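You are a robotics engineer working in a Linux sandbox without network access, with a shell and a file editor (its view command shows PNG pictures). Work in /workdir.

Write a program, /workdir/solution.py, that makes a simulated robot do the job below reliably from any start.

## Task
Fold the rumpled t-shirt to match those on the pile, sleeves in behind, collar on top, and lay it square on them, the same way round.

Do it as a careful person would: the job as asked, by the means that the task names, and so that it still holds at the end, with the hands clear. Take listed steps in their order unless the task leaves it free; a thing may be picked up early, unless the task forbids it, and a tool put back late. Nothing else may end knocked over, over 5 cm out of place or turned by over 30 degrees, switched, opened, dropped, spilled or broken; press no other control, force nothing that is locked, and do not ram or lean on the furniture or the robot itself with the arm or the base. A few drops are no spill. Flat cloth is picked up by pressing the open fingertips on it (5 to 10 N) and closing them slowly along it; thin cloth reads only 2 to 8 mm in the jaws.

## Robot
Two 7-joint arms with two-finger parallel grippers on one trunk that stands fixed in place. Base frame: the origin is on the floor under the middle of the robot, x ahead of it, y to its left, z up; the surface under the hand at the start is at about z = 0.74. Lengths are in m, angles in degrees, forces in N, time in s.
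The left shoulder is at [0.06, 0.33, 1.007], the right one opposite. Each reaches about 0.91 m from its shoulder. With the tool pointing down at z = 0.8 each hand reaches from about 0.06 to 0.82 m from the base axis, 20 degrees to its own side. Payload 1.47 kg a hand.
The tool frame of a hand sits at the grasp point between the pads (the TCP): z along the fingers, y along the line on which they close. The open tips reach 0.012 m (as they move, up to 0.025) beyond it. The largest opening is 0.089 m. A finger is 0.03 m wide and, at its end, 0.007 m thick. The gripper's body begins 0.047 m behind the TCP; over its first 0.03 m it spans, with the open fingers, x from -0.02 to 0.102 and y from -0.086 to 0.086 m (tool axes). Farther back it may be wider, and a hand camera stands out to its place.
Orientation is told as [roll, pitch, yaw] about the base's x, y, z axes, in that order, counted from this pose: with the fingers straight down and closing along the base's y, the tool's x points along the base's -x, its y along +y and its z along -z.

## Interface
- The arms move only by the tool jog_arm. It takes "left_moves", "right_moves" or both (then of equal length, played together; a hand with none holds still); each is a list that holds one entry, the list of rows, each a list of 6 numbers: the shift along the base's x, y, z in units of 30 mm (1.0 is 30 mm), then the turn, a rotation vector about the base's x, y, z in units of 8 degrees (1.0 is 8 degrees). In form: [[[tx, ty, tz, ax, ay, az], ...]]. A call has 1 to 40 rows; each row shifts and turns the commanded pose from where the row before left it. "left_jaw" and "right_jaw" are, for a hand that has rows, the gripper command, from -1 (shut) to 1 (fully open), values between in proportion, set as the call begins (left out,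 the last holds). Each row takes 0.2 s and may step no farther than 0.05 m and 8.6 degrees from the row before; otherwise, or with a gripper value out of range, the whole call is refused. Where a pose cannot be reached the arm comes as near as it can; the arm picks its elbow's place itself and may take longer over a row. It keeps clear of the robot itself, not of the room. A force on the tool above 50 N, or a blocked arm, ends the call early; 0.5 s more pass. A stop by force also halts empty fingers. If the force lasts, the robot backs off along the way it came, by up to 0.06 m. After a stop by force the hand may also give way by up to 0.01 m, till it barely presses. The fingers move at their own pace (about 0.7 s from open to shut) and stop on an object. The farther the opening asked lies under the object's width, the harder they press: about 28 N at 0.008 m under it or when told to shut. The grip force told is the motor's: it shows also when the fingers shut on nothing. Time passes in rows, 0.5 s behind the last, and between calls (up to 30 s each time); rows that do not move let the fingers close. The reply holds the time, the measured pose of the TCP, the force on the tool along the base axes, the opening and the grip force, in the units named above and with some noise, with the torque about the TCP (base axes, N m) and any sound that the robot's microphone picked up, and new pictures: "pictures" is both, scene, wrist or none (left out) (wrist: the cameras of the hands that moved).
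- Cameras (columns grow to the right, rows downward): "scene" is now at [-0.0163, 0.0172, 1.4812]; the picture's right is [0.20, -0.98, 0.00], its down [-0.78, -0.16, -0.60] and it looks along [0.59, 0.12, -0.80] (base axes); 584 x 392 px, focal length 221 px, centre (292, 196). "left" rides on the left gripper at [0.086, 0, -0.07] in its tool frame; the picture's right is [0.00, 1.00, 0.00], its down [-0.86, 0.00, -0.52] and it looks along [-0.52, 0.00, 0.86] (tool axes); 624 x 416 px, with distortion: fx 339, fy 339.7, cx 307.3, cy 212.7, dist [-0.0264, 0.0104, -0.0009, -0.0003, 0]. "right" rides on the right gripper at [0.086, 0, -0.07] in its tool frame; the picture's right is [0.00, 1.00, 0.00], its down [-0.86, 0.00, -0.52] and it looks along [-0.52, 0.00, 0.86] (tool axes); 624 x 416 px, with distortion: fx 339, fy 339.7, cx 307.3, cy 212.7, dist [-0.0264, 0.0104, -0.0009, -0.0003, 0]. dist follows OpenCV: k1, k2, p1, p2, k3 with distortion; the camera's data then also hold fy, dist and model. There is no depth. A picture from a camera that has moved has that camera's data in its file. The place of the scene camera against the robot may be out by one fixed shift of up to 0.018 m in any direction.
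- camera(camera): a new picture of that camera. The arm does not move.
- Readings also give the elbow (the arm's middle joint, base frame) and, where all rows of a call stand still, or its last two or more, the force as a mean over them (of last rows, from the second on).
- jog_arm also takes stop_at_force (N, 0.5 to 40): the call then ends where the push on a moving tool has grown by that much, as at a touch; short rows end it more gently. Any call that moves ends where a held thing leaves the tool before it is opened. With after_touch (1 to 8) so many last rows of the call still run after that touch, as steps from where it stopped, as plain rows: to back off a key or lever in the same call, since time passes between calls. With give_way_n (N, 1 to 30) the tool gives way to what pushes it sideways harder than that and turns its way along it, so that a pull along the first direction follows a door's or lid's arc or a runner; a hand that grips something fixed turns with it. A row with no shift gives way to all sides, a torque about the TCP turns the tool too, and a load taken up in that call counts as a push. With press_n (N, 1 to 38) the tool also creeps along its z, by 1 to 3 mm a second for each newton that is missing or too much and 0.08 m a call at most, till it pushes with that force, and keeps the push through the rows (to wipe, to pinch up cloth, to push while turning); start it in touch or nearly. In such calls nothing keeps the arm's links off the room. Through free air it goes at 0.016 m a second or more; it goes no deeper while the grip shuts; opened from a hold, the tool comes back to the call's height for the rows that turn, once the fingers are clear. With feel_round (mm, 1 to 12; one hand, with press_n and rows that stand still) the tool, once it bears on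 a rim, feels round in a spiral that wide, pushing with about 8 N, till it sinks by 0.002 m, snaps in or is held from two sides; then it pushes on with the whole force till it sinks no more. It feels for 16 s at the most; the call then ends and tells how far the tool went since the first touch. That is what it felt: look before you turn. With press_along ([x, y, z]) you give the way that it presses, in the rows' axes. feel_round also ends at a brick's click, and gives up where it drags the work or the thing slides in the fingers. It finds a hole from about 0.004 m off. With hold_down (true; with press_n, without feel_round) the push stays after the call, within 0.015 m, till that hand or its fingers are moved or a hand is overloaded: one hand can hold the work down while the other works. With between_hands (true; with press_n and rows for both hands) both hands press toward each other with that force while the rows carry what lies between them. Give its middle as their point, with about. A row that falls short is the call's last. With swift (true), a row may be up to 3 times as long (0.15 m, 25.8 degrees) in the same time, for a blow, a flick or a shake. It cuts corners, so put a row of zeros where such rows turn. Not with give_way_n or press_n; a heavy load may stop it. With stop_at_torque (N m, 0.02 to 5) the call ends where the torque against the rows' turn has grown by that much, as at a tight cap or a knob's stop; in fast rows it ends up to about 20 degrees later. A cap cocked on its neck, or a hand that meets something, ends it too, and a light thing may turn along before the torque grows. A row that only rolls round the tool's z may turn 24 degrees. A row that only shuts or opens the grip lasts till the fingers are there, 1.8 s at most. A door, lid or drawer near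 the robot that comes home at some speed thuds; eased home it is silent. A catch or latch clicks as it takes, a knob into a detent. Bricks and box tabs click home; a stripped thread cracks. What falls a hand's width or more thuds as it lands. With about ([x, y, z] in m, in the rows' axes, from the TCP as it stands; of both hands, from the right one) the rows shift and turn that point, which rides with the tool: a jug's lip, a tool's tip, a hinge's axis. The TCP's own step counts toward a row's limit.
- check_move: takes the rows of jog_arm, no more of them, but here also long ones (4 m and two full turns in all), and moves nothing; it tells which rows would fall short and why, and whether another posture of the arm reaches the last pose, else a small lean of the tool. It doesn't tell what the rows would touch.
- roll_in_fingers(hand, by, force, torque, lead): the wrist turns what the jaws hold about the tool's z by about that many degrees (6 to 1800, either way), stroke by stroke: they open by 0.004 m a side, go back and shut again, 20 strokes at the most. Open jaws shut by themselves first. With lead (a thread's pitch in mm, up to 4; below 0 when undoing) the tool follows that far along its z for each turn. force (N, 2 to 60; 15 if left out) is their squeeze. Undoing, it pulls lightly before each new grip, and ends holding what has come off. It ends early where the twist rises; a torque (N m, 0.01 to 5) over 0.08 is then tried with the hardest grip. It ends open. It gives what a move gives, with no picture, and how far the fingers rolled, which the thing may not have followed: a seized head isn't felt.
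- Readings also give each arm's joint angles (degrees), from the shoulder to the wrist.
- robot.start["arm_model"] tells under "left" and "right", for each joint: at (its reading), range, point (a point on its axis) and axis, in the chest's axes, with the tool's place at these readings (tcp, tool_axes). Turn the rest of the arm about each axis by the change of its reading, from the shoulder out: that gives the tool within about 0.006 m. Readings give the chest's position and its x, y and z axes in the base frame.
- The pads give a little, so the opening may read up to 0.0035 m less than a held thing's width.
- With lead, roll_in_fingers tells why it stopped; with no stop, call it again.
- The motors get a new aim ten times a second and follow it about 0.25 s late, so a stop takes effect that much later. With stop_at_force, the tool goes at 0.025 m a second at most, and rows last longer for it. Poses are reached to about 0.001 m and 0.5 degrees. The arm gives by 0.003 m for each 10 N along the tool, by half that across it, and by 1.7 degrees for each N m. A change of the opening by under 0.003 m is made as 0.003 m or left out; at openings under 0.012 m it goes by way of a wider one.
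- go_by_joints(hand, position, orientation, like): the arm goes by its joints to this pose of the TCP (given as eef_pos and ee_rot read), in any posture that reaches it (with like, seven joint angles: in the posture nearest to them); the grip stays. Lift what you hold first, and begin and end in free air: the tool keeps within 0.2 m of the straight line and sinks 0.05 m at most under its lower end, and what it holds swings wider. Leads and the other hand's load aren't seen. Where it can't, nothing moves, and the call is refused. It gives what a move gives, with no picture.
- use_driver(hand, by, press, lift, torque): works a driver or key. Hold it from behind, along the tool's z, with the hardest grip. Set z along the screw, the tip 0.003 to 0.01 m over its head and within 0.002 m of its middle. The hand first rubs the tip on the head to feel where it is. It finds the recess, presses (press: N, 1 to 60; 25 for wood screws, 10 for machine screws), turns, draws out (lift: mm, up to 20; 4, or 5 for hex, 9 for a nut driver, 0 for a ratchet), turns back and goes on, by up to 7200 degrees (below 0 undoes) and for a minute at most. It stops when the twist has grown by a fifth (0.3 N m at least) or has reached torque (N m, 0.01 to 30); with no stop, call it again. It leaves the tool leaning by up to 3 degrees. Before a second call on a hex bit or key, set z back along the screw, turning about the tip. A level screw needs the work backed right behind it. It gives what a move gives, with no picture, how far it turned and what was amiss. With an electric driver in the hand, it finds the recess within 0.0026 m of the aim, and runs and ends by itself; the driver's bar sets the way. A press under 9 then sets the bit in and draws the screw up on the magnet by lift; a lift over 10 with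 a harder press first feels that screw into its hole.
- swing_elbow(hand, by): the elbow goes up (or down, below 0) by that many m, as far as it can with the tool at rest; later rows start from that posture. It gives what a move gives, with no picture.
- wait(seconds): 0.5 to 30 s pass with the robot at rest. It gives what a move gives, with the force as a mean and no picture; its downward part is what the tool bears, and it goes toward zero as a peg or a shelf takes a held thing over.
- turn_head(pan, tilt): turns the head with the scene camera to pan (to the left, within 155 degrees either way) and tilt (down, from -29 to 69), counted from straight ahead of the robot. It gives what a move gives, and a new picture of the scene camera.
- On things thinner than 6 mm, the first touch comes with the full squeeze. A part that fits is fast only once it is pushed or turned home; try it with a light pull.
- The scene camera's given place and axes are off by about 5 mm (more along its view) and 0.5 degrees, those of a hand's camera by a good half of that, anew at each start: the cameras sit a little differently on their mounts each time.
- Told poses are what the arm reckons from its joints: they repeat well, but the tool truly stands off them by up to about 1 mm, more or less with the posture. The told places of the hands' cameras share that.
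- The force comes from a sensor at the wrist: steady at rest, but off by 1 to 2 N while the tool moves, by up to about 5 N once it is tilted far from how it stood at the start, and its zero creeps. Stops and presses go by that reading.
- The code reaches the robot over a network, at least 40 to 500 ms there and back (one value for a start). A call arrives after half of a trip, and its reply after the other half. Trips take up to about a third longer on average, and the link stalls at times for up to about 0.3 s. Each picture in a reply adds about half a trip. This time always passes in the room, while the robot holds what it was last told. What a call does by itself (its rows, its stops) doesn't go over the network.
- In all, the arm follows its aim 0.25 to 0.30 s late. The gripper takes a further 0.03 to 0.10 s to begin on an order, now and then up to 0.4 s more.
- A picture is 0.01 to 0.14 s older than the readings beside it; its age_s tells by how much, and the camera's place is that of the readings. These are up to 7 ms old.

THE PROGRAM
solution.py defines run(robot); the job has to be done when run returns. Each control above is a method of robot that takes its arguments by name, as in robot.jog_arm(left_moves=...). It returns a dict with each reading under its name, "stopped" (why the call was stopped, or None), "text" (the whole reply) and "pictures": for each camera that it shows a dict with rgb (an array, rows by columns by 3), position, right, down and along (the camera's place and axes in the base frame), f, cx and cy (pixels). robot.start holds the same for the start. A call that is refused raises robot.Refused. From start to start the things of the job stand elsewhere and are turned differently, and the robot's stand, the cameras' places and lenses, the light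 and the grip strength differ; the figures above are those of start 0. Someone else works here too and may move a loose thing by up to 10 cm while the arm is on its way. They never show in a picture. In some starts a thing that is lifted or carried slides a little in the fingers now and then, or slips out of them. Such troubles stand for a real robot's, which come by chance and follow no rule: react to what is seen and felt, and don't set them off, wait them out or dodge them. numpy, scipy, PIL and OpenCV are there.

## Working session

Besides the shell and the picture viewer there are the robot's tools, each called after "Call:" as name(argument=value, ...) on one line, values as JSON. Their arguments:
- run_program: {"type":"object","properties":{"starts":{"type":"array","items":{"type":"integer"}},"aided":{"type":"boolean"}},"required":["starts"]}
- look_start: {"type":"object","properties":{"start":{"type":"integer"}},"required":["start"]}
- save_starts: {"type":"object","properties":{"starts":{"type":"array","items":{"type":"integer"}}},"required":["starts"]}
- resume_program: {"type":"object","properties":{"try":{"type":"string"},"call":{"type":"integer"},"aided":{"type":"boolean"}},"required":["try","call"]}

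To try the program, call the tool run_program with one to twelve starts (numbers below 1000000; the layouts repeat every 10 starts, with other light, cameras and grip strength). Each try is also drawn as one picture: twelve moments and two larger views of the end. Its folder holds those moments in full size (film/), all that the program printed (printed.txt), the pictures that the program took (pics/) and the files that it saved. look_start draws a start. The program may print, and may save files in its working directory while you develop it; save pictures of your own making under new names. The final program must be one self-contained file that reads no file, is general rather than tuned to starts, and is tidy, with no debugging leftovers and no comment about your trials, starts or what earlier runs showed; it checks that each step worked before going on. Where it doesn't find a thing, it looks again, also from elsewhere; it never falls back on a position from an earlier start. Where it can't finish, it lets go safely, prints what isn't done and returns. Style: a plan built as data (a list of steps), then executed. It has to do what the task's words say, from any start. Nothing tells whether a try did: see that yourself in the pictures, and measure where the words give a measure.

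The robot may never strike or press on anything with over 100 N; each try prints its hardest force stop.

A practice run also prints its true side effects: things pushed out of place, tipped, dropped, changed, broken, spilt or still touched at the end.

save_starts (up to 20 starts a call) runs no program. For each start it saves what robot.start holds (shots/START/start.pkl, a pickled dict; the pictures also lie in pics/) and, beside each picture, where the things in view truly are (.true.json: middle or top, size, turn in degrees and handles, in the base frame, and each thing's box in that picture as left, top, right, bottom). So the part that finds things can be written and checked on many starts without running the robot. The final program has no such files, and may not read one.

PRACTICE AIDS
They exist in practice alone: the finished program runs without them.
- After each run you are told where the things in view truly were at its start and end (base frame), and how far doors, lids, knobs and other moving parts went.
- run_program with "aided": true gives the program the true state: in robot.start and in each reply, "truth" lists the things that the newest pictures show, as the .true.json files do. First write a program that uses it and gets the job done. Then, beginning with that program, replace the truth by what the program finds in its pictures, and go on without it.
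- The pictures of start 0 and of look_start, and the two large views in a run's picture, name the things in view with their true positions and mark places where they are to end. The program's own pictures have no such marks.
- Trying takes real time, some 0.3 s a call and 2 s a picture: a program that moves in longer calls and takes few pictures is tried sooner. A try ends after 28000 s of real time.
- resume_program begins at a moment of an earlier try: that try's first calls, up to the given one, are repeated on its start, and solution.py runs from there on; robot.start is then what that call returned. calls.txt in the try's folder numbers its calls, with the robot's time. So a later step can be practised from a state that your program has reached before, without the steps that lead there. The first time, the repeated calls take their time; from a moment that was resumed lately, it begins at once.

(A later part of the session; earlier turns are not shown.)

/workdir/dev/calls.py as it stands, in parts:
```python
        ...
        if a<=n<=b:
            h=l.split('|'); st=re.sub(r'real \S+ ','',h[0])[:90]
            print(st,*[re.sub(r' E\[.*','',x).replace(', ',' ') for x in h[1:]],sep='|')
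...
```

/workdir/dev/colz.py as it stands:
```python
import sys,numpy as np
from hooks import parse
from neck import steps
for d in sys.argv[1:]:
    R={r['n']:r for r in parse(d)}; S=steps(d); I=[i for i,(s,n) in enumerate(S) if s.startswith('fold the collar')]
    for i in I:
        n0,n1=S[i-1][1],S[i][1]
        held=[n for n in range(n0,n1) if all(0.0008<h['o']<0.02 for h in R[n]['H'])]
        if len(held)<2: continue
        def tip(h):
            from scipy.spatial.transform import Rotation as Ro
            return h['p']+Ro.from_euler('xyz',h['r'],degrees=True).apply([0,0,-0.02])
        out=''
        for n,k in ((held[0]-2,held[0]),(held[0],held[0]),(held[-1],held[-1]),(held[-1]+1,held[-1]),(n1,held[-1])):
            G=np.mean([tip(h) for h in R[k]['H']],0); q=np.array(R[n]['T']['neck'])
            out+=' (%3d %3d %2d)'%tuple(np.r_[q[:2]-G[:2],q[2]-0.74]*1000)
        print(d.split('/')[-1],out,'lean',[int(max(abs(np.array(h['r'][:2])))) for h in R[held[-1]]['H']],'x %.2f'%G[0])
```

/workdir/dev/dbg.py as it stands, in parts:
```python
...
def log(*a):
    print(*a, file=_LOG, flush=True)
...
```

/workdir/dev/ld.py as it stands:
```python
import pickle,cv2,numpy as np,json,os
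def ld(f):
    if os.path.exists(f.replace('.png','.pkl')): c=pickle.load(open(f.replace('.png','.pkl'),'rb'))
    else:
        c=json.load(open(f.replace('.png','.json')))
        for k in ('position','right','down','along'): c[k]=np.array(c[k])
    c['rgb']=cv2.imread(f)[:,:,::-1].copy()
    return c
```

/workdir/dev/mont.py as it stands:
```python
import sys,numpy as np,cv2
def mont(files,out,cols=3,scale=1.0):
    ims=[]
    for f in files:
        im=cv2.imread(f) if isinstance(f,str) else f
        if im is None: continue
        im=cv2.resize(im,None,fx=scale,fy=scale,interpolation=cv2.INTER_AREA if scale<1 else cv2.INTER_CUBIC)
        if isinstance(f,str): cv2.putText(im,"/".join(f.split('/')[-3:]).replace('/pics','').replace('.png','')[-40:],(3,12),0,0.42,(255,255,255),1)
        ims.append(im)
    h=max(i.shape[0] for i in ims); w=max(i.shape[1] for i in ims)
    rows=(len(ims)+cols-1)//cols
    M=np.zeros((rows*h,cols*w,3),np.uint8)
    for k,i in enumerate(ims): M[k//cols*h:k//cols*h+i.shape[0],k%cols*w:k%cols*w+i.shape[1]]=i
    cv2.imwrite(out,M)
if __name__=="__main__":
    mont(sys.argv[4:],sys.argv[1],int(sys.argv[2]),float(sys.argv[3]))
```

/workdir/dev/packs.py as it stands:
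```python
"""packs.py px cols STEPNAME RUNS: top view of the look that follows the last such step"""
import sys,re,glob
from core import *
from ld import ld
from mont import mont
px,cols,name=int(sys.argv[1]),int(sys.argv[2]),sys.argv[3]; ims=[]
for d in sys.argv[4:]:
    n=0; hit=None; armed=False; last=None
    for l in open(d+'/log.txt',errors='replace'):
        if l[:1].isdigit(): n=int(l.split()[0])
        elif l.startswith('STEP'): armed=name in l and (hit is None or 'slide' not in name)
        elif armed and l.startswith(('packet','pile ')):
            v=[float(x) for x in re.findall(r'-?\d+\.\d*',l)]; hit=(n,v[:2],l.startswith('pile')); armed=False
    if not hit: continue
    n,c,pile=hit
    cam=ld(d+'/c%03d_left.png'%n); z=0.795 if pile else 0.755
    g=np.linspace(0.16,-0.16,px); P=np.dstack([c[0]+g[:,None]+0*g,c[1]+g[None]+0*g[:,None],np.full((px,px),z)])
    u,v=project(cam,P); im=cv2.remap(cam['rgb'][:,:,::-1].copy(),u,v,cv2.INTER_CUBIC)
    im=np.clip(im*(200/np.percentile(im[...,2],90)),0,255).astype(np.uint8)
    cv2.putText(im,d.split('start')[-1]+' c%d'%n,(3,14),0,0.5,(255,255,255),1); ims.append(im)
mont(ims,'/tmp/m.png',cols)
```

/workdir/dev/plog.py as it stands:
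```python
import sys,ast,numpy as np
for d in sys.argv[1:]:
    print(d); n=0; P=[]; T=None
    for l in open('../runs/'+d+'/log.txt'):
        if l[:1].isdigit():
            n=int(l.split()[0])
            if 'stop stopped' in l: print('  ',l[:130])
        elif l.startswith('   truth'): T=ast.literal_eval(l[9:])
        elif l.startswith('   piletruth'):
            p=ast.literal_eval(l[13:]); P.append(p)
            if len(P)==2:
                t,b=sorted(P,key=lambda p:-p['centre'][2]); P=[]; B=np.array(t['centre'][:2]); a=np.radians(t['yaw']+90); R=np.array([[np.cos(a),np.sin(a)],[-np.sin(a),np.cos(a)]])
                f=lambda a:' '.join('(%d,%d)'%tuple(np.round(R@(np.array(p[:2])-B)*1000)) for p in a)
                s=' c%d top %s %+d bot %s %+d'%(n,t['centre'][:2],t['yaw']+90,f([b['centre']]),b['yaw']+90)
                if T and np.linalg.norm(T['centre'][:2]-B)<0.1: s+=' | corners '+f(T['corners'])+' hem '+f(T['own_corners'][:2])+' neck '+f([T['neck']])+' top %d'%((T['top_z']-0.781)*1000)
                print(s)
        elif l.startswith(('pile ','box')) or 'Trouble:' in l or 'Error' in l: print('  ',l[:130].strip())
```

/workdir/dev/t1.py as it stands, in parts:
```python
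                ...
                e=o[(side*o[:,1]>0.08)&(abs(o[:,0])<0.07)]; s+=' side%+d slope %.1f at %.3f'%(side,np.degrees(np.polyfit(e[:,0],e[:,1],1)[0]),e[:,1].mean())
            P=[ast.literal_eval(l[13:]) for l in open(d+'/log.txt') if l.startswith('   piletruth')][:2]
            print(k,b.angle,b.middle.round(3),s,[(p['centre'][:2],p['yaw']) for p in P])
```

Call:
run_program(starts=[30,31,32,33,34,35,36,37,38,39], aided=true)

```text
start 30: the program ran to its end; ended at 297 s after 126 calls; force stops 0; side effects: none; picture: runs/036_start30/film.png
truly, at the start (base frame, m): rumpled orange t-shirt middle [0.573, 0.05, 0.766], its own corners (two of the hem, then the upper outer ends) [[0.518, 0.027, 0.746], [0.544, 0.074, 0.742], [0.583, 0.017, 0.741], [0.569, 0.196, 0.747]], the middle of its top edge [0.612, 0.089, 0.742], 20% lying open; folded orange t-shirt middle [0.554, 0.507, 0.771], turned -89.0 degrees
truly, at the end (base frame, m): rumpled orange t-shirt middle [0.556, 0.503, 0.791], its own corners (two of the hem, then the upper outer ends) [[0.679, 0.535, 0.763], [0.687, 0.424, 0.76], [0.6, 0.514, 0.787], [0.533, 0.562, 0.792]], the middle of its top edge [0.658, 0.526, 0.785], 28% lying open; folded orange t-shirt middle [0.525, 0.515, 0.771], turned -88.0 degrees; folded orange t-shirt middle [0.556, 0.504, 0.75], turned -89.0 degrees

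start 31: the program ran to its end; ended at 318 s after 122 calls; force stops 0; side effects: none; picture: runs/036_start31/film.png
truly, at the start (base frame, m): rumpled orange t-shirt middle [0.662, 0.251, 0.766], its own corners (two of the hem, then the upper outer ends) [[0.611, 0.22, 0.746], [0.63, 0.27, 0.742], [0.677, 0.22, 0.741], [0.637, 0.395, 0.747]], the middle of its top edge [0.695, 0.295, 0.742], 20% lying open; folded orange t-shirt middle [0.604, 0.607, 0.771], turned -89.0 degrees; folded orange t-shirt middle [0.613, 0.612, 0.75], turned -91.0 degrees
truly, at the end (base frame, m): rumpled orange t-shirt middle [0.602, 0.61, 0.793], its own corners (two of the hem, then the upper outer ends) [[0.695, 0.648, 0.792], [0.698, 0.575, 0.79], [0.655, 0.62, 0.787], [0.594, 0.705, 0.796]], the middle of its top edge [0.719, 0.639, 0.778], 27% lying open; folded orange t-shirt middle [0.599, 0.614, 0.771], turned -89.0 degrees; folded orange t-shirt middle [0.612, 0.61, 0.75], turned -89.0 degrees

start 32: the program ran to its end; ended at 343 s after 129 calls; force stops 0; side effects: none; picture: runs/036_start32/film.png
truly, at the start (base frame, m): rumpled orange t-shirt middle [0.518, 0.03, 0.766], its own corners (two of the hem, then the upper outer ends) [[0.46, 0.018, 0.746], [0.494, 0.059, 0.742], [0.521, -0.004, 0.741], [0.545, 0.174, 0.747]], the middle of its top edge [0.565, 0.06, 0.742], 20% lying open; red plug middle [0.498, -0.35, 0.746], turned -90.0 degrees
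truly, at the end (base frame, m): rumpled orange t-shirt middle [0.445, 0.51, 0.791], its own corners (two of the hem, then the upper outer ends) [[0.571, 0.567, 0.791], [0.574, 0.479, 0.789], [0.469, 0.536, 0.786], [0.457, 0.478, 0.792]], the middle of its top edge [0.543, 0.531, 0.787], 30% lying open; folded orange t-shirt middle [0.454, 0.512, 0.771], turned -89.0 degrees; folded orange t-shirt middle [0.464, 0.508, 0.75], turned -89.0 degrees

start 33: the program ran to its end; ended at 314 s after 128 calls; force stops 2, the hardest at 50 N; side effects: none; picture: runs/036_start33/film.png
truly, at the start (base frame, m): rumpled orange t-shirt middle [0.525, 0.011, 0.766], its own corners (two of the hem, then the upper outer ends) [[0.471, -0.014, 0.746], [0.495, 0.034, 0.742], [0.536, -0.022, 0.741], [0.517, 0.157, 0.747]], the middle of its top edge [0.563, 0.051, 0.742], 21% lying open; folded orange t-shirt middle [0.454, 0.407, 0.771], turned -89.0 degrees; folded orange t-shirt middle [0.463, 0.412, 0.75], turned -91.0 degrees
truly, at the end (base frame, m): rumpled orange t-shirt middle [0.439, 0.415, 0.791], its own corners (two of the hem, then the upper outer ends) [[0.562, 0.482, 0.792], [0.575, 0.385, 0.79], [0.466, 0.445, 0.787], [0.452, 0.394, 0.796]], the middle of its top edge [0.544, 0.411, 0.787], 30% lying open; folded orange t-shirt middle [0.454, 0.415, 0.771], turned -87.0 degrees; folded orange t-shirt middle [0.465, 0.411, 0.75], turned -88.0 degrees

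start 34: the program ran to its end; ended at 304 s after 125 calls; force stops 0; side effects: none; picture: runs/036_start34/film.png
truly, at the start (base frame, m): rumpled orange t-shirt middle [0.633, 0.122, 0.766], its own corners (two of the hem, then the upper outer ends) [[0.581, 0.092, 0.746], [0.601, 0.142, 0.742], [0.647, 0.09, 0.741], [0.613, 0.267, 0.747]], the middle of its top edge [0.667, 0.165, 0.742], 20% lying open; folded orange t-shirt middle [0.554, 0.507, 0.771], turned -89.0 degrees; folded orange t-shirt middle [0.563, 0.512, 0.75], turned -91.0 degrees; red plug middle [0.598, -0.35, 0.746], turned -90.0 degrees
truly, at the end (base frame, m): rumpled orange t-shirt middle [0.539, 0.503, 0.792], its own corners (two of the hem, then the upper outer ends) [[0.655, 0.541, 0.79], [0.663, 0.444, 0.792], [0.554, 0.558, 0.79], [0.579, 0.477, 0.793]], the middle of its top edge [0.652, 0.499, 0.788], 27% lying open; folded orange t-shirt middle [0.545, 0.506, 0.771], turned -89.0 degrees; folded orange t-shirt middle [0.555, 0.503, 0.75], turned -90.0 degrees

start 35: the program ran to its end; ended at 250 s after 98 calls; force stops 0; side effects: none; picture: runs/036_start35/film.png
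truly, at the start (base frame, m): rumpled orange t-shirt middle [0.476, -0.044, 0.766], its own corners (two of the hem, then the upper outer ends) [[0.417, -0.043, 0.746], [0.459, -0.011, 0.742], [0.472, -0.079, 0.741], [0.534, 0.09, 0.747]], the middle of its top edge [0.528, -0.025, 0.742], 20% lying open; folded orange t-shirt middle [0.504, 0.357, 0.771], turned -89.0 degrees
truly, at the end (base frame, m): rumpled orange t-shirt middle [0.693, -0.038, 0.752], its own corners (two of the hem, then the upper outer ends) [[0.804, 0.016, 0.751], [0.807, -0.073, 0.748], [0.712, -0.009, 0.752], [0.663, 0.043, 0.749]], the middle of its top edge [0.807, -0.034, 0.748], 29% lying open; folded orange t-shirt middle [0.504, 0.357, 0.771], turned -89.0 degrees; red plug middle [0.548, -0.5, 0.746], turned -90.0 degrees; folded orange t-shirt middle [0.513, 0.362, 0.75], turned -91.0 degrees

start 36: the program ran to its end; ended at 351 s after 132 calls; force stops 0; side effects: none; picture: runs/036_start36/film.png
truly, at the start (base frame, m): rumpled orange t-shirt middle [0.624, 0.22, 0.766], its own corners (two of the hem, then the upper outer ends) [[0.583, 0.176, 0.746], [0.588, 0.23, 0.742], [0.646, 0.193, 0.741], [0.563, 0.353, 0.747]], the middle of its top edge [0.645, 0.271, 0.742], 20% lying open
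truly, at the end (base frame, m): rumpled orange t-shirt middle [0.556, 0.622, 0.794], its own corners (two of the hem, then the upper outer ends) [[0.673, 0.663, 0.795], [0.674, 0.593, 0.785], [0.568, 0.621, 0.786], [0.509, 0.683, 0.791]], the middle of its top edge [0.663, 0.632, 0.794], 28% lying open; folded orange t-shirt middle [0.568, 0.613, 0.771], turned -88.0 degrees; folded orange t-shirt middle [0.578, 0.614, 0.75], turned -88.0 degrees

start 37: the program ran to its end; ended at 339 s after 130 calls; force stops 0; side effects: none; picture: runs/036_start37/film.png
truly, at the start (base frame, m): rumpled orange t-shirt middle [0.564, 0.233, 0.766], its own corners (two of the hem, then the upper outer ends) [[0.506, 0.22, 0.746], [0.54, 0.261, 0.742], [0.568, 0.198, 0.741], [0.59, 0.376, 0.747]], the middle of its top edge [0.61, 0.263, 0.742], 20% lying open; folded orange t-shirt middle [0.504, 0.607, 0.771], turned -89.0 degrees; red plug middle [0.548, -0.25, 0.746], turned -90.0 degrees; folded orange t-shirt middle [0.513, 0.612, 0.75], turned -91.0 degrees
truly, at the end (base frame, m): rumpled orange t-shirt middle [0.494, 0.612, 0.792], its own corners (two of the hem, then the upper outer ends) [[0.619, 0.662, 0.793], [0.617, 0.556, 0.791], [0.515, 0.637, 0.787], [0.482, 0.689, 0.791]], the middle of its top edge [0.6, 0.649, 0.793], 30% lying open; folded orange t-shirt middle [0.508, 0.608, 0.771], turned -88.0 degrees; folded orange t-shirt middle [0.517, 0.604, 0.75], turned -88.0 degrees

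start 38: the program ran to its end; ended at 345 s after 131 calls; force stops 0; side effects: none; picture: runs/036_start38/film.png
truly, at the start (base frame, m): rumpled orange t-shirt middle [0.574, 0.21, 0.766], its own corners (two of the hem, then the upper outer ends) [[0.532, 0.168, 0.746], [0.539, 0.222, 0.742], [0.596, 0.183, 0.741], [0.519, 0.345, 0.747]], the middle of its top edge [0.597, 0.26, 0.742], 21% lying open; red plug middle [0.548, -0.25, 0.746], turned -90.0 degrees; folded orange t-shirt middle [0.505, 0.607, 0.771], turned -89.0 degrees; folded orange t-shirt middle [0.513, 0.612, 0.75], turned -91.0 degrees
truly, at the end (base frame, m): rumpled orange t-shirt middle [0.493, 0.606, 0.793], its own corners (two of the hem, then the upper outer ends) [[0.609, 0.642, 0.79], [0.614, 0.576, 0.788], [0.491, 0.621, 0.787], [0.475, 0.676, 0.795]], the middle of its top edge [0.603, 0.599, 0.788], 27% lying open; folded orange t-shirt middle [0.506, 0.607, 0.771], turned -88.0 degrees; folded orange t-shirt middle [0.514, 0.604, 0.75], turned -89.0 degrees

start 39: the program ran to its end; ended at 562 s after 222 calls; force stops 0; side effects: none; picture: runs/036_start39/film.png
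truly, at the start (base frame, m): rumpled orange t-shirt middle [0.473, -0.092, 0.766], its own corners (two of the hem, then the upper outer ends) [[0.42, -0.121, 0.746], [0.442, -0.071, 0.742], [0.486, -0.125, 0.741], [0.457, 0.053, 0.747]], the middle of its top edge [0.508, -0.051, 0.742], 20% lying open; folded orange t-shirt middle [0.404, 0.357, 0.771], turned -89.0 degrees; folded orange t-shirt middle [0.413, 0.362, 0.75], turned -91.0 degrees; red plug middle [0.448, -0.5, 0.746], turned -90.0 degrees
truly, at the end (base frame, m): rumpled orange t-shirt middle [0.545, -0.053, 0.746], its own corners (two of the hem, then the upper outer ends) [[0.76, 0.087, 0.777], [0.785, -0.175, 0.752], [0.468, -0.217, 0.741], [0.399, 0.051, 0.758]], the middle of its top edge [0.319, -0.063, 0.742], 84% lying open
```

```bash
cd /workdir/dev; python3 story.py ../runs/036_start*; python3 colz.py ../runs/036_start*; python3 plog.py $(cd ../runs; ls -d 036*) | grep -v "changed by" | cut -c1-200; tail -12 ../runs/036_start35/log.txt | cut -c1-200;  tail -12 ../runs/036_start39/log.txt | cut -c1-200
```

```text
30: a50 o19 h166 |OPEN@8 a74 o46 h184 |OPEN@22 a81 o89 h332 |LAY@37 a179 o90 h330 b17 c12 t214/214 j40 d-9 |L@54 a178 o91 j0 d9 |R@66 a178 o95 j3 d6 |COL@78 |FETCH@93 |STACK@105 |BACK@117 END None
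31: a298 o20 h82 |OPEN@8 a72 o49 h174 |OPEN@22 a79 o82 h335 |LAY@36 a180 o91 h348 b5 c12 t200/212 j44 d-8 |L@52 a181 o92 j6 d14 |R@64 a181 o90 j-5 d15 |COL@76 !r:the arm was blocked; the comma TROUBLE a move ended early (stopped in row 19 (r |FETCH@89 |STACK@101 |BACK@113 END None
32: a271 o19 h81 |OPEN@8 a76 o47 h195 |OPEN@23 a82 o82 h336 |LAY@38 a178 o94 h342 b4 c4 t256/221 j67 d0 |L@52 a178 o92 j5 d11 |R@64 a178 o95 j3 d3 |COL@77 |FETCH@92 |STACK@107 |BACK@120 END None
33: a294 o19 h91 |OPEN@9 a75 o46 h170 |OPEN@24 !l:the force on the tool passed i a82 o89 h338 |LAY@40 a179 o92 h344 b3 c7 t240/225 j63 d-4 |L@54 a178 o93 j8 d6 |R@67 a178 o96 j5 d1 |COL@79 |FETCH@94 !l:the force on the tool passed i TROUBLE a move ended early (stopped in row 16 (l |STACK@106 |BACK@119 END None
34: a295 o19 h76 |OPEN@8 a78 o46 h188 |OPEN@22 a82 o78 h328 |LAY@37 a180 o94 h334 b14 c6 t248/258 j63 d-8 |L@51 a180 o94 j1 d7 |R@63 a178 o89 j0 d15 |COL@76 |FETCH@91 |STACK@103 |BACK@116 END None
35: a264 o19 h83 |OPEN@9 a76 o48 h195 |OPEN@24 a80 o80 h338 |LAY@39 a180 o92 h334 b4 c8 t205/220 j40 d-10 |L@56 a181 o92 j8 d10 |R@69 a181 o95 j6 d0 |COL@81 TROUBLE a move ended early (out of reach) ERR Traceback (most recent call last):
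36: a304 o20 h84 |OPEN@8 a74 o48 h206 |OPEN@23 a79 o90 h334 |LAY@38 a182 o91 h322 b25 c22 t219/224 j46 d-9 |L@55 a182 o92 j-4 d8 |R@67 a182 o89 j8 d14 |COL@80 |FETCH@95 |STACK@110 |BACK@123 END None
37: a272 o19 h79 |OPEN@9 a74 o46 h173 |OPEN@24 a80 o90 h339 |LAY@39 a181 o91 h346 b3 c14 t213/213 j42 d-8 |L@56 a181 o91 j2 d15 |R@68 a181 o94 j4 d7 |COL@81 |FETCH@93 |STACK@108 |BACK@121 END None
38: a304 o20 h80 |OPEN@9 a74 o50 h199 |OPEN@24 a84 o78 h338 |LAY@39 a181 o95 h340 b8 c10 t211/261 j56 d-15 |L@56 a181 o96 j7 d4 |R@68 a180 o92 j-1 d9 |COL@81 |FETCH@94 |STACK@109 |BACK@122 END None
39: a296 o18 h79 |OPEN@9 a86 o47 h197 |OPEN@24 a85 o72 h342 |LAY@39 a180 o90 h350 b8 c7 t206/231 j49 d-14 |L@56 a178 o93 j9 d1 |R@69 a179 o92 j11 d-4 |COL@81 MISSED ['left'] a169 o43 j24 d96 AFRESH fold collar end over h195 |OPEN@101 a75 o19 h23 |OPEN@117 a6 o48 h223 |OPEN@132 a203 o77 h264 |LAY@147 TROUBLE arms have no clear way for that a203 o78 h267 |LAY@150 TROUBLE arms have no clear way for that a196 o77 h274 AFRESH lay it face down |OPEN@156 a50 o58 h125 |OPEN@171 a68 o81 h267 |LAY@186 a179 o85 h295 b78 c81 t199/239 |LAY@204 a182 o85 h288 b64 c129 t191/211 AFRESH lay it face down END lay it face down
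036_start30  (-30   7  2) (-31   6  6) (-18   3 28) ( 20  13 31) ( 42  10 13) lean [20, 17] x 0.80
036_start31  (-27   0  2) (-27  -1  2) (-26   0 28) (-25   5 33) (-25   5 33) lean [25, 72] x 0.86
036_start32  (-27   7  2) (-32   7  3) (-10   5 29) ( 16  14 11) ( 15  14  9) lean [8, 8] x 0.76
036_start33  (-19 -10  2) (-22 -10  2) ( -6 -12 27) ( 18 -19  8) ( 18 -19  7) lean [11, 11] x 0.77
036_start34  (-26  -4  2) (-30  -3  4) (-24  -4 24) (-10  -3 21) (  0  -8 20) lean [20, 20] x 0.80
036_start36  (-26   0  2) (-25  -1  5) (-19  -3 27) ( 23   0 33) ( 28   3 25) lean [17, 38] x 0.83
036_start37  (-26  21  2) (-29  23  5) (-12  22 32) ( 20  42 13) ( 20  42 13) lean [5, 14] x 0.76
036_start38  (-25   1  2) (-29   1  2) (-14  -2 30) ( 27 -11  7) ( 27 -11  7) lean [8, 20] x 0.77
036_start39  (-29   5  2) (-32   5  4) (-15   3 33) ( 11  17 33) ( 30  14  7) lean [11, 5] x 0.75
036_start30
 c5 top [0.554, 0.507] +1 bot (9,5) -1
   pile [0.555 0.506] [0.229 0.207] angle 1.0 flare 3.0 jut 0.003 print 0.0040 [-0.042  0.008] creases 15
 c95 top [0.554, 0.507] +1 bot (9,5) -1
   pile [0.555 0.506] [0.23  0.206] angle 1.5 flare 2.6 jut 0.003 print 0.0040 [-0.042  0.009] creases 16
   pile [0.482 0.012] [0.228 0.208] angle -0.5 flare 0.7 jut 0.004 print 0.0031 [-0.048  0.006] creases 20
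   pile [0.472 0.   ] [0.256 0.231] angle -7.6 flare 2.1 jut 0.012 print 0.0052 [-0.048  0.002] creases 36
 c126 top [0.525, 0.515] +2 bot (31,-12) +1 | corners (-79,79) (-64,-115) (146,-134) (165,73) hem (155,15) (159,-97) neck (133,6) top 37
   pile [0.543 0.504] [0.258 0.223] angle 3.1 flare 2.0 jut 0.010 print 0.0047 [-0.046  0.003] creases 36
036_start31
 c5 top [0.604, 0.607] +1 bot (9,5) -1
   pile [0.603 0.61 ] [0.229 0.207] angle 1.2 flare 2.9 jut 0.004 print 0.0037 [-0.042  0.008] creases 16
   84 jog_arm t 222.6 real 45.7 stop stopped in row 19 (right hand): the arm was blocked; the commanded pose is now the measured one 
 c91 top [0.604, 0.607] +1 bot (9,5) -1
   pile [0.603 0.61 ] [0.229 0.207] angle 1.3 flare 3.0 jut 0.003 print 0.0039 [-0.041  0.009] creases 16
   pile [0.546 0.074] [0.232 0.204] angle 3.4 flare 1.7 jut 0.004 print 0.0032 [-0.046  0.007] creases 17
   pile [0.546 0.067] [0.241 0.217] angle 2.9 flare 0.4 jut 0.010 print 0.0051 [-0.021  0.003] creases 22
 c122 top [0.599, 0.614] +1 bot (13,-4) +1 | corners (-113,85) (-98,-110) (138,-83) (105,101) hem (97,32) (98,-41) neck (120,23) top 34
   pile [0.605 0.611] [0.243 0.218] angle 1.8 flare 1.5 jut 0.010 print 0.0043 [-0.022  0.006] creases 22
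036_start32
 c5 top [0.455, 0.507] +1 bot (8,5) -1
   pile [0.455 0.508] [0.229 0.207] angle 1.0 flare 2.9 jut 0.003 print 0.0039 [-0.043  0.008] creases 15
 c94 top [0.455, 0.507] +1 bot (8,5) -1
   pile [0.455 0.508] [0.229 0.207] angle 1.3 flare 3.0 jut 0.003 print 0.0040 [-0.043  0.009] creases 15
   pile [ 0.421 -0.014] [0.229 0.207] angle 0.6 flare 2.9 jut 0.002 print 0.0034 [-0.049  0.006] creases 17
   pile [ 0.423 -0.017] [0.243 0.229] angle 3.4 flare -0.0 jut 0.008 print 0.0056 [-0.053  0.004] creases 24
 c129 top [0.454, 0.512] +1 bot (10,-4) +1 | corners (-107,102) (-112,-102) (119,-104) (127,102) hem (118,53) (119,-35) neck (89,17) top 31
   pile [0.456 0.514] [0.244 0.227] angle 1.8 flare 0.8 jut 0.009 print 0.0045 [-0.054  0.003] creases 30
036_start33
 c6 top [0.454, 0.407] +1 bot (9,5) -1
   pile [0.45 0.41] [0.228 0.205] angle 0.6 flare 3.0 jut 0.003 print 0.0039 [-0.043  0.008] creases 15
   31 jog_arm t 79.0 real 12.1 stop stopped in row 1 (left hand): the force on the tool passed its limit at 50 N (the readings are fr
 c96 top [0.454, 0.407] +1 bot (9,5) -1
   pile [0.45  0.409] [0.227 0.205] angle 0.9 flare 3.1 jut 0.004 print 0.0039 [-0.042  0.009] creases 15
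   101 jog_arm t 250.9 real 5.1 stop stopped in row 16 (left hand): the force on the tool passed its limit at 50 N (the readings are 
   pile [0.421 0.032] [0.231 0.207] angle -1.2 flare 2.2 jut 0.003 print 0.0032 [-0.047  0.007] creases 17
   pile [0.418 0.032] [0.252 0.231] angle -2.8 flare -3.1 jut 0.007 print 0.0058 [-0.053 -0.012] creases 27
 c128 top [0.454, 0.415] +3 bot (11,-5) +2 | corners (-123,102) (-112,-102) (123,-106) (117,112) hem (111,61) (119,-36) neck (90,-9) top 32
   pile [0.447 0.42 ] [0.244 0.225] angle 2.7 flare 0.1 jut 0.005 print 0.0043 [-0.053 -0.013] creases 27
036_start34
 c5 top [0.554, 0.507] +1 bot (9,5) -1
   pile [0.554 0.508] [0.23  0.208] angle 1.1 flare 3.0 jut 0.004 print 0.0039 [-0.043  0.008] creases 15
 c93 top [0.554, 0.507] +1 bot (9,5) -1
   pile [0.555 0.509] [0.232 0.209] angle 1.1 flare 3.1 jut 0.003 print 0.0041 [-0.042  0.008] creases 16
   pile [0.485 0.018] [0.225 0.202] angle -4.5 flare 2.8 jut 0.003 print 0.0030 [-0.046  0.007] creases 18
   pile [0.485 0.015] [0.229 0.213] angle -7.0 flare 1.2 jut 0.007 print 0.0057 [-0.034 -0.002] creases 13
 c125 top [0.545, 0.506] +1 bot (10,-3) +0 | corners (-114,91) (-100,-101) (112,-114) (115,99) hem (111,33) (117,-64) neck (107,-9) top 31
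   pile [0.546 0.505] [0.238 0.219] angle -1.2 flare 1.8 jut 0.010 print 0.0047 [-0.035  0.   ] creases 17
036_start35
 c6 top [0.504, 0.357] +1 bot (9,5) -1
   pile [0.505 0.356] [0.23  0.207] angle 1.2 flare 2.9 jut 0.003 print 0.0040 [-0.043  0.008] creases 15
   <run_path>.Trouble: a move ended early (out of reach)
   <run_path>.Trouble: a move ended early (out of reach)
036_start36
 c5 top [0.555, 0.607] +1 bot (8,5) -1
   pile [0.552 0.612] [0.23  0.206] angle 1.2 flare 2.8 jut 0.003 print 0.0037 [-0.043  0.008] creases 15
 c97 top [0.555, 0.607] +1 bot (8,5) -1
   pile [0.551 0.613] [0.229 0.206] angle 1.2 flare 3.0 jut 0.003 print 0.0040 [-0.041  0.008] creases 16
   pile [0.512 0.038] [0.23  0.199] angle 9.4 flare 1.9 jut 0.004 print 0.0033 [-0.044  0.007] creases 17
   pile [0.511 0.041] [0.244 0.217] angle 8.8 flare 1.3 jut 0.003 print 0.0051 [-0.053  0.003] creases 22
 c132 top [0.568, 0.613] +2 bot (10,1) +2 | corners (-117,101) (-111,-88) (122,-91) (124,97) hem (107,46) (105,-24) neck (96,16) top 39
   pile [0.564 0.626] [0.244 0.219] angle 1.4 flare 1.5 jut 0.004 print 0.0043 [-0.053  0.004] creases 26
036_start37
 c5 top [0.504, 0.607] +1 bot (9,5) -1
   pile [0.504 0.604] [0.231 0.209] angle 1.1 flare 2.8 jut 0.004 print 0.0038 [-0.042  0.009] creases 17
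 c95 top [0.504, 0.607] +1 bot (9,5) -1
   pile [0.504 0.604] [0.231 0.208] angle 1.3 flare 2.7 jut 0.003 print 0.0040 [-0.041  0.008] creases 17
   pile [0.418 0.045] [0.237 0.21 ] angle 4.5 flare -0.1 jut 0.006 print 0.0033 [-0.045  0.006] creases 19
   pile [0.413 0.041] [0.246 0.232] angle 6.2 flare -2.0 jut 0.007 print 0.0051 [-0.045  0.006] creases 19
   pile [0.503 0.606] [0.244 0.232] angle 4.2 flare 2.8 jut 0.006 print 0.0044 [-0.043  0.011] creases 21
036_start38
 c5 top [0.505, 0.607] +1 bot (8,5) -1
   pile [0.502 0.606] [0.229 0.207] angle 0.6 flare 2.9 jut 0.003 print 0.0037 [-0.042  0.008] creases 15
 c96 top [0.505, 0.607] +1 bot (8,5) -1
   pile [0.501 0.606] [0.229 0.207] angle 0.8 flare 3.2 jut 0.004 print 0.0038 [-0.041  0.008] creases 15
   pile [0.433 0.072] [0.234 0.208] angle 0.4 flare 2.4 jut 0.003 print 0.0030 [-0.046  0.007] creases 19
   pile [0.426 0.068] [0.236 0.22 ] angle 0.1 flare -2.7 jut 0.006 print 0.0053 [-0.042 -0.005] creases 21
   pile [0.498 0.604] [0.236 0.212] angle -0.2 flare -0.2 jut 0.008 print 0.0043 [-0.041 -0.003] creases 21
036_start39
 c6 top [0.404, 0.357] +1 bot (9,5) -1
   pile [0.398 0.358] [0.236 0.21 ] angle 0.6 flare 3.0 jut 0.002 print 0.0042 [-0.044  0.008] creases 16
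    self.free_hands()
    ~~~~~~~~~~~~~~~^^
  File "solution.py", line 729, in free_hands
    self.let_go({h: (0, 0) for h in high or low})
    ~~~~~~~~~~~^^^^^^^^^^^^^^^^^^^^^^^^^^^^^^^^^^
  File "solution.py", line 714, in let_go
    self.hands.reach({h: [self.aloft(h, p)] for h, (p, _) in ends.items()}, speed=0.45)
    ~~~~~~~~~~~~~~~~^^^^^^^^^^^^^^^^^^^^^^^^^^^^^^^^^^^^^^^^^^^^^^^^^^^^^^^^^^^^^^^^^^^
  File "solution.py", line 520, in reach
    raise Trouble(f"a move ended early ({reply['stopped'] or 'out of reach'})")
<run_path>.Trouble: a move ended early (out of reach)

219 go_by_joints t 557.0 real 1.8 stop None |l [0.3401, 0.0632, 1.2999] [0.2, 41.9, 179.9] F[-0.3, 0.3, 0.2] o0.0301 g0.1 E[-0.061, 0.3549, 1.2779] J[21.9, -33.4, 24.6, 103.9, -16.0, 76.7, 45.7] |r [0
   truth {'centre': [0.545, -0.053, 0.746], 'corners': [[0.371, 0.119, 0.75], [0.391, -0.229, 0.752], [0.792, -0.186, 0.761], [0.801, 0.098, 0.755]], 'top_z': 0.778, 'own_corners': [[0.76, 0.087, 0.77
220 go_by_joints t 560.5 real 2.2 stop None |l [0.3402, 0.0632, 1.2998] [0.2, 41.9, 179.9] F[-0.4, 0.3, 0.6] o0.0301 g0.1 E[-0.061, 0.3549, 1.2779] J[21.9, -33.4, 24.6, 103.9, -16.0, 76.7, 45.7] |r [0
   truth {'centre': [0.545, -0.053, 0.746], 'corners': [[0.371, 0.119, 0.75], [0.391, -0.229, 0.752], [0.792, -0.186, 0.761], [0.801, 0.098, 0.755]], 'top_z': 0.778, 'own_corners': [[0.76, 0.087, 0.77
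221 jog_arm t 561.8 real 2.3 stop None |l [0.3402, 0.0632, 1.2998] [0.2, 41.9, 179.9] F[-0.4, 0.3, 0.6] o0.0 g21.8 E[-0.061, 0.3549, 1.2779] J[21.9, -33.4, 24.6, 103.9, -16.0, 76.7, 45.7] |r [0.3409, 
   truth {'centre': [0.545, -0.053, 0.746], 'corners': [[0.371, 0.119, 0.75], [0.391, -0.229, 0.752], [0.792, -0.186, 0.761], [0.801, 0.098, 0.755]], 'top_z': 0.778, 'own_corners': [[0.76, 0.087, 0.77
area 0.1531 print 0.0
fit [ 0.797 -0.043] -177.4 miss 0.0067 warp 0.0270 overlap 0.850
hem 0.288
flat bare 0.064 creases 129 tips [0.323 0.211] [ 0.411 -0.191]
AFRESH lay it face down
END lay it face down
```

```bash
cd /workdir/dev && python3 packs.py 300 5 "pile back" ../runs/036_start*
```

```text
(no output)
```

View /tmp/m.png

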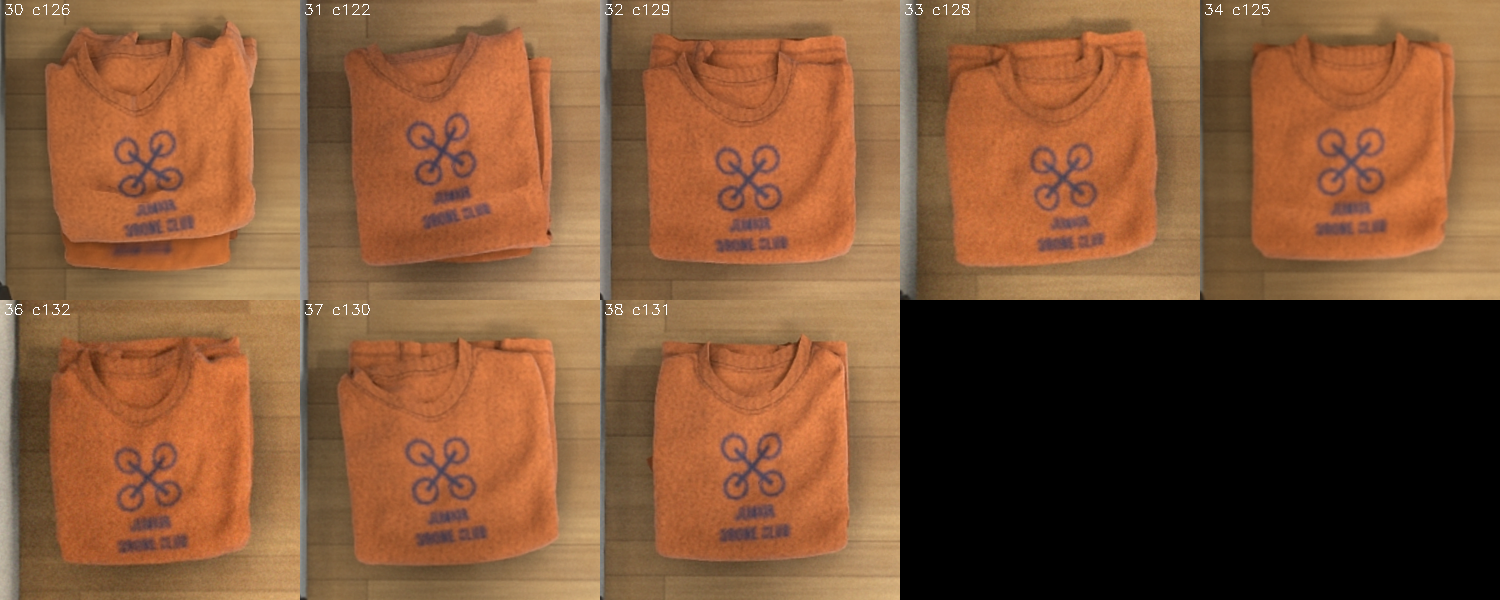

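```bash
cd /workdir/runs && cat > ../dev/seg.py <<'E'
"""seg.py RUN first last: compact call lines"""
import sys,re
d,a,b=sys.argv[1],int(sys.argv[2]),int(sys.argv[3]); n=0; J=len(sys.argv)>4
for l in open('/workdir/runs/'+d+'/log.txt',errors='replace'):
    if l[:1].isdigit(): n=int(l.split()[0])
    if a<=n<=b and not l.startswith(('   truth','   piletruth')):
        l=re.sub(r' real \S+','',l); l=l.replace('stop None ','').replace(', ',' ')
        if not J: l=re.sub(r' E\[.*?\] J\[.*?\]','',l)
        l=re.sub(r'\(the readings.*?\|','|',l); l=re.sub(r'; the commanded.*?\|',' |',l); l=re.sub(r'(\d\.\d{3})\d',r'\1',l)
        print(l.rstrip()[:420 if J else 260])
E
python3 ../dev/seg.py 036_start33 28 33; python3 ../dev/seg.py 036_start33 96 104 | cut -c1-190; echo; python3 ../dev/seg.py 036_start35 81 98
```

```text
28 jog_arm t 75.1 |l [0.329 0.160 0.770] [0.1 -0.1 135.4] F[-0.1 -0.1 0.7] o0.045 g0.0 |r [0.572 -0.079 0.771] [0.1 0.0 135.0] F[-0.3 -0.4 0.0] o0.044 g0.0
29 jog_arm t 76.3 |l [0.329 0.160 0.764] [0.0 -0.1 135.4] F[-0.1 -0.1 0.5] o0.045 g0.0 |r [0.574 -0.079 0.766] [0.0 0.1 135.0] F[-1.2 -0.4 3.4] o0.044 g0.7
30 jog_arm t 77.5 |l [0.329 0.160 0.763] [0.0 0.0 135.4] F[-2.3 1.9 8.6] o0.045 g0.4 |r [0.574 -0.079 0.765] [0.1 0.1 135.0] F[-2.8 -1.0 6.6] o0.045 g2.2
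31 jog_arm t 79.0 stop stopped in row 1 (left hand): the force on the tool passed its limit at 50 N |l [0.329 0.159 0.764] [0.0 0.0 135.5] F[0.1 -0.3 2.2] o0.003 g27.6 |r [0.574 -0.079 0.767] [0.1 0.0 135.4] F[-0.7 -0.4 1.2] o0.003 g25.4
32 jog_arm t 81.8 |l [0.499 0.164 1.200] [0.1 -0.2 90.1] F[-0.1 -0.2 -0.1] o0.003 g27.7 |r [0.500 -0.177 1.198] [0.0 0.2 89.8] F[0.0 0.4 -0.2] o0.003 g25.4
33 jog_arm t 84.2 stop stopped in row 2 (left hand): the force on the tool changed by as much as was asked |l [0.5 0.195 1.2] [0.1 0.0 90.1] F[-0.1 -2.6 0.0] o0.003 g27.0 |r [0.500 -0.208 1.198] [0.0 0.0 89.9] F[0.0 2.4 -0.1] o0.003 g25.6
span 0.3910283485016547
96 jog_arm t 238.5 |l [0.359 0.349 1.120] [-6.6 30.0 178.3] F[-0.3 0.0 0.4] o0.088 g0.1 |r [0.339 -0.226 1.300] [0.2 42.1 -179.9] F[0.0 0.4 0.1] o0.0 g22.5
area 0.044 print 0.003
pile [0.45  0.409] [0.227 0.205] angle 0.9 flare 3.1 jut 0.004 print 0.003 [-0.042  0.009] creases 15
slide [[0.462 0.541 0.755 94.056] [0.422 0.368 0.755 92.27] [0.422 0.128 0.755 92.27]]
risk 1.04 {'left': (0 [-8.0 -14.0 -0.0 124.0 0.0 70.0 -94.0])}
97 go_by_joints t 241.3 |l [0.462 0.388 1.010] [0.0 0.2 94.2] F[-0.2 0.0 0.3] o0.088 g0.0 |r [0.34 -0.226 1.300] [0.2 42.1 -180.0] F[0.2 0.4 0.0] o0.0 g23.0
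98 jog_arm t 242.9 |l [0.461 0.540 0.814] [-0.1 -8.1 94.1] F[-0.4 0.1 -0.1] o0.088 g0.1 |r [0.34 -0.226 1.300] [0.2 42.1 -179.9] F[0.3 0.5 0.1] o0.0 g22.6
99 jog_arm t 245.8 |l [0.462 0.540 0.758] [-0.8 -8.2 94.2] F[-0.2 -0.2 0.4] o0.088 g0.1 |r [0.339 -0.226 1.299] [0.1 42.1 -179.9] F[0.3 0.3 0.1] o0.0 g22.0
100 jog_arm t 247.0 |l [0.462 0.540 0.754] [-0.8 -8.2 94.1] F[0.1 0.0 1.9] o0.088 g0.0 |r [0.339 -0.226 1.299] [0.2 42.1 -179.9] F[0.0 0.2 0.2] o0.0 g22.4
101 jog_arm t 250.9 stop stopped in row 16 (left hand): the force on the tool passed its limit at 50 N |l [0.421 0.15 0.755] [-0.5 -7.9 92.2] F[-0.1 -0.1 0.3] o0.088 g0.0 |r [0.339 -0.227 1.
TROUBLE a move ended early (stopped in row 16 (left hand): the force on the tool passed its limit at 50 N (the readings are from after the stop); the commanded pose is now the measured one)
102 jog_arm t 252.6 |l [0.421 0.150 0.814] [-0.7 -7.9 92.3] F[-0.3 0.0 0.0] o0.088 g0.1 |r [0.339 -0.226 1.299] [0.1 42.1 -179.9] F[0.3 0.4 0.4] o0.0 g22.5
103 jog_arm t 253.8 |l [0.440 0.150 1.009] [0.0 0.0 92.2] F[-0.2 -0.2 0.0] o0.088 g0.0 |r [0.339 -0.226 1.299] [0.2 42.1 -179.9] F[0.2 0.3 0.2] o0.0 g23.2
104 go_by_joints t 256.8 |l [0.339 0.112 1.300] [0.3 42.0 -180.0] F[-0.4 0.2 0.2] o0.088 g0.0 |r [0.339 -0.226 1.3] [0.2 42.1 -179.9] F[0.0 0.5 0.0] o0.0 g22.9

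81 jog_arm t 220.9 |l [0.339 0.057 1.300] [0.3 42.1 -179.8] F[0.2 -0.2 -0.7] o0.0 g18.8 |r [0.34 -0.283 1.300] [0.1 42.2 -179.7] F[0.2 0.1 0.4] o0.0 g18.7
area 0.103 print 0.0
fit [ 0.804 -0.035] -178.1 miss 0.003 warp 0.004 overlap 0.950
side jut 0.006 dent -0.000
packet [ 0.57  -0.044] [0.478 0.22 ] angle 2.5 flare 1.4 jut 0.013 print 0.000 None creases 95
fit [ 0.805 -0.032] -177.2 miss 0.004 warp 0.003 overlap 0.952
side jut 0.006 dent 0.003
STEP fold the collar end over
collar [-0.1048933  0.1086263] [-0.1092963  0.1110354] -0.251873166446063 0.2398987392860338
risk 0.0 {'left': (360 [43.0 -1.0 -6.0 111.0 -0.0 70.0 104.0]) 'right': (180 [9.0 -18.0 -0.0 128.0 -0.0 70.0 71.0])}
82 go_by_joints t 223.4 |l [0.440 0.046 1.009] [-0.1 0.1 -112.2] F[-0.2 0.2 -0.2] o0.0 g19.2 |r [0.340 -0.283 1.300] [0.1 42.2 -179.7] F[0.4 -0.1 0.7] o0.0 g18.5
83 go_by_joints t 225.4 |l [0.440 0.047 1.010] [0.0 0.1 -112.3] F[0.2 0.0 0.0] o0.0 g18.8 |r [0.440 -0.273 1.010] [-0.1 0.0 117.6] F[0.4 -0.1 0.5] o0.0 g18.4
84 jog_arm t 227.1 |l [0.350 0.043 0.823] [0.1 0.0 -112.7] F[0.2 0.0 -0.2] o0.036 g0.0 |r [0.358 -0.145 0.824] [0.1 0.0 117.5] F[0.4 0.1 0.0] o0.036 g0.0
85 jog_arm t 228.2 |l [0.351 0.044 0.772] [-0.1 0.0 -112.2] F[-0.3 0.4 0.8] o0.036 g0.0 |r [0.359 -0.145 0.772] [0.1 -0.1 117.5] F[0.2 -0.1 0.9] o0.036 g0.0
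86 jog_arm t 229.5 |l [0.351 0.043 0.769] [0.2 0.0 -112.1] F[0.1 1.4 4.2] o0.036 g0.3 |r [0.360 -0.144 0.768] [-0.1 0.0 117.5] F[0.1 -0.2 3.3] o0.036 g0.0
87 jog_arm t 231.4 |l [0.352 0.041 0.770] [0.2 -0.4 -112.1] F[0.5 -1.2 6.5] o0.003 g23.2 |r [0.362 -0.143 0.768] [-0.7 0.0 117.4] F[1.2 1.3 7.7] o0.003 g22.8
88 jog_arm t 235.3 |l [0.763 0.066 0.779] [14.8 0.5 -112.7] F[-1.3 -0.8 2.4] o0.003 g23.0 |r [0.771 -0.132 0.779] [-11.1 2.4 117.4] F[-0.2 0.9 2.6] o0.003 g23.3
89 jog_arm t 237.8 |l [0.797 0.068 0.836] [14.7 1.0 -112.8] F[0.3 0.1 -0.1] o0.039 g0.2 |r [0.803 -0.132 0.836] [-11.2 2.4 117.4] F[0.8 0.0 0.1] o0.039 g0.0
90 jog_arm t 239.1 |l [0.751 0.067 0.894] [10.9 0.5 -112.8] F[-0.4 0.0 0.3] o0.039 g0.1 |r [0.776 -0.162 0.873] [-8.5 1.7 117.6] F[0.5 -0.1 0.0] o0.039 g0.0
   text ['right hand out of reach approached as far as the arm can: row 1 (row 1: joint 4 at its end (1 is at the shoulder); short by 0.032 m and 1.0 degrees)']
91 jog_arm t 240.8 |l [0.736 0.067 0.912] [9.4 0.6 -112.8] F[-0.3 -0.1 0.2] o0.039 g0.1 |r [0.773 -0.166 0.881] [-7.8 1.9 117.6] F[0.7 -0.3 0.1] o0.039 g0.0
   text ['right hand out of reach approached as far as the arm can: row 1 (row 1: joint 4 at its end (1 is at the shoulder); short by 0.032 m and 1.0 degrees)']
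92 jog_arm t 242.6 |l [0.735 0.066 0.914] [9.6 0.2 -112.8] F[-0.2 0.3 -0.1] o0.039 g0.0 |r [0.771 -0.169 0.883] [-7.4 1.6 117.6] F[0.6 0.4 0.1] o0.039 g0.1
   text ['right hand out of reach approached as far as the arm can: row 1 (row 1: joint 4 at its end (1 is at the shoulder); short by 0.028 m and 1.0 degrees)']
93 jog_arm t 243.7 |l [0.736 0.067 0.913] [9.5 0.2 -112.8] F[-0.1 0.3 -0.4] o0.039 g0.0 |r [0.770 -0.171 0.885] [-7.4 1.6 117.6] F[0.7 0.0 0.1] o0.039 g0.1
   text ['right hand out of reach approached as far as the arm can: row 1 (row 1: joint 4 at its end (1 is at the shoulder); short by 0.026 m and 0.0 degrees)']
TROUBLE a move ended early (out of reach)
94 jog_arm t 245.9 |l [0.737 0.067 0.974] [9.6 0.2 -112.8] F[-0.1 0.2 -0.2] o0.039 g0.0 |r [0.769 -0.171 0.946] [-7.1 1.5 117.6] F[0.3 0.2 -0.1] o0.039 g0.1
95 jog_arm t 246.9 |l [0.698 0.067 0.991] [6.3 0.4 -112.9] F[-0.2 0.1 -0.3] o0.039 g0.1 |r [0.747 -0.193 0.962] [-5.5 1.2 117.7] F[0.5 0.3 0.8] o0.039 g0.1
   text ['right hand out of reach approached as far as the arm can: row 1 (row 1: joint 4 at its end (1 is at the shoulder); short by 0.046 m and 2.0 degrees)']
96 jog_arm t 247.8 |l [0.698 0.066 0.992] [6.3 0.3 -112.3] F[0.1 0.1 0.1] o0.039 g0.0 |r [0.745 -0.196 0.963] [-4.9 0.9 117.8] F[0.7 0.3 -0.1] o0.039 g0.1
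   text ['right hand out of reach approached as far as the arm can: row 1 (row 1: joint 4 at its end (1 is at the shoulder); short by 0.042 m and 2.0 degrees)']
97 jog_arm t 248.8 |l [0.698 0.067 0.992] [6.5 -0.2 -112.9] F[0.0 0.1 -0.2] o0.039 g0.0 |r [0.743 -0.198 0.965] [-4.9 0.9 117.7] F[0.2 -0.2 -0.2] o0.039 g0.0
   text ['right hand out of reach approached as far as the arm can: row 1 (row 1: joint 4 at its end (1 is at the shoulder); short by 0.039 m and 1.0 degrees)']
98 jog_arm t 249.7 |l [0.698 0.067 0.992] [5.8 0.2 -112.9] F[-0.2 0.3 -0.3] o0.039 g0.1 |r [0.741 -0.199 0.966] [-4.2 1.0 117.8] F[0.4 0.0 0.0] o0.039 g0.1
   text ['right hand out of reach approached as far as the arm can: row 1 (row 1: joint 4 at its end (1 is at the shoulder); short by 0.037 m and 1.0 degrees)']
ERR Traceback (most recent call last):
  File "solution.py" line 970 in attempt
    step.act(self)
    ~~~~~~~~^^^^^^
  File "solution.py" line 869 in fold_collar
    self.fold_over(({h: grip(SIDE[h] slant) for h in HANDS} for slant in (25 0 45)) 0.036 0.45 sweep=0.035)
    ~~~~~~~~~~~~~~^^^^^^^^^^^^^^^^^^^^^^^^^^^^^^^^^^^^^^^^^^^^^^^^^^^^^^^^^^^^^^^^^^^^^^^^^^^^^^^^^^^^^^^^^^^^^^^
  File "solution.py" line 820 in fold_over
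    self.let_go({h: unit(r[-1][:2] - r[0][:2]) * sweep for h r in routes.items()} 0.04)
    ~~~~~~~~~~~^^^^^^^^^^^^^^^^^^^^^^^^^^^^^^^^^^^^^^^^^^^^^^^^^^^^^^^^^^^^^^^^^^^^^^^^^^
  File "solution.py" line 714 in let_go
    self.hands.reach({h: [self.aloft(h p)] for h (p _) in ends.items()} speed=0.45)
    ~~~~~~~~~~~~~~~~^^^^^^^^^^^^^^^^^^^^^^^^^^^^^^^^^^^^^^^^^^^^^^^^^^^^^^^^^^^^^^^^^^^
  File "solution.py" line 520 in reach
    raise Trouble(f"a move ended early ({reply['stopped'] or 'out of reach'})")
<run_path>.Trouble: a move ended early (out of reach)

During handling of the above exception another exception occurred:

Traceback (most recent call last):
  File "solution.py" line 1049 in run
    log("END" execute(job))
               ~~~~~~~^^^^^
  File "solution.py" line 1026 in execute
    failed = work(job PLAN)
  File "solution.py" line 1017 in work
    job.attempt(step)
    ~~~~~~~~~~~^^^^^^
  File "solution.py" line 973 in attempt
    self.free_hands()
    ~~~~~~~~~~~~~~~^^
  File "solution.py" line 729 in free_hands
    self.let_go({h: (0 0) for h in high or low})
    ~~~~~~~~~~~^^^^^^^^^^^^^^^^^^^^^^^^^^^^^^^^^^
  File "solution.py" line 714 in let_go
    self.hands.reach({h: [self.aloft(h p)] for h (p _) in ends.items()} speed=0.45)
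    ~~~~~~~~~~~~~~~~^^^^^^^^^^^^^^^^^^^^^^^^^^^^^^^^^^^^^^^^^^^^^^^^^^^^^^^^^^^^^^^^^^^
  File "solution.py" line 520 in reach
    raise Trouble(f"a move ended early ({reply['stopped'] or 'out of reach'})")
<run_path>.Trouble: a move ended early (out of reach)
```

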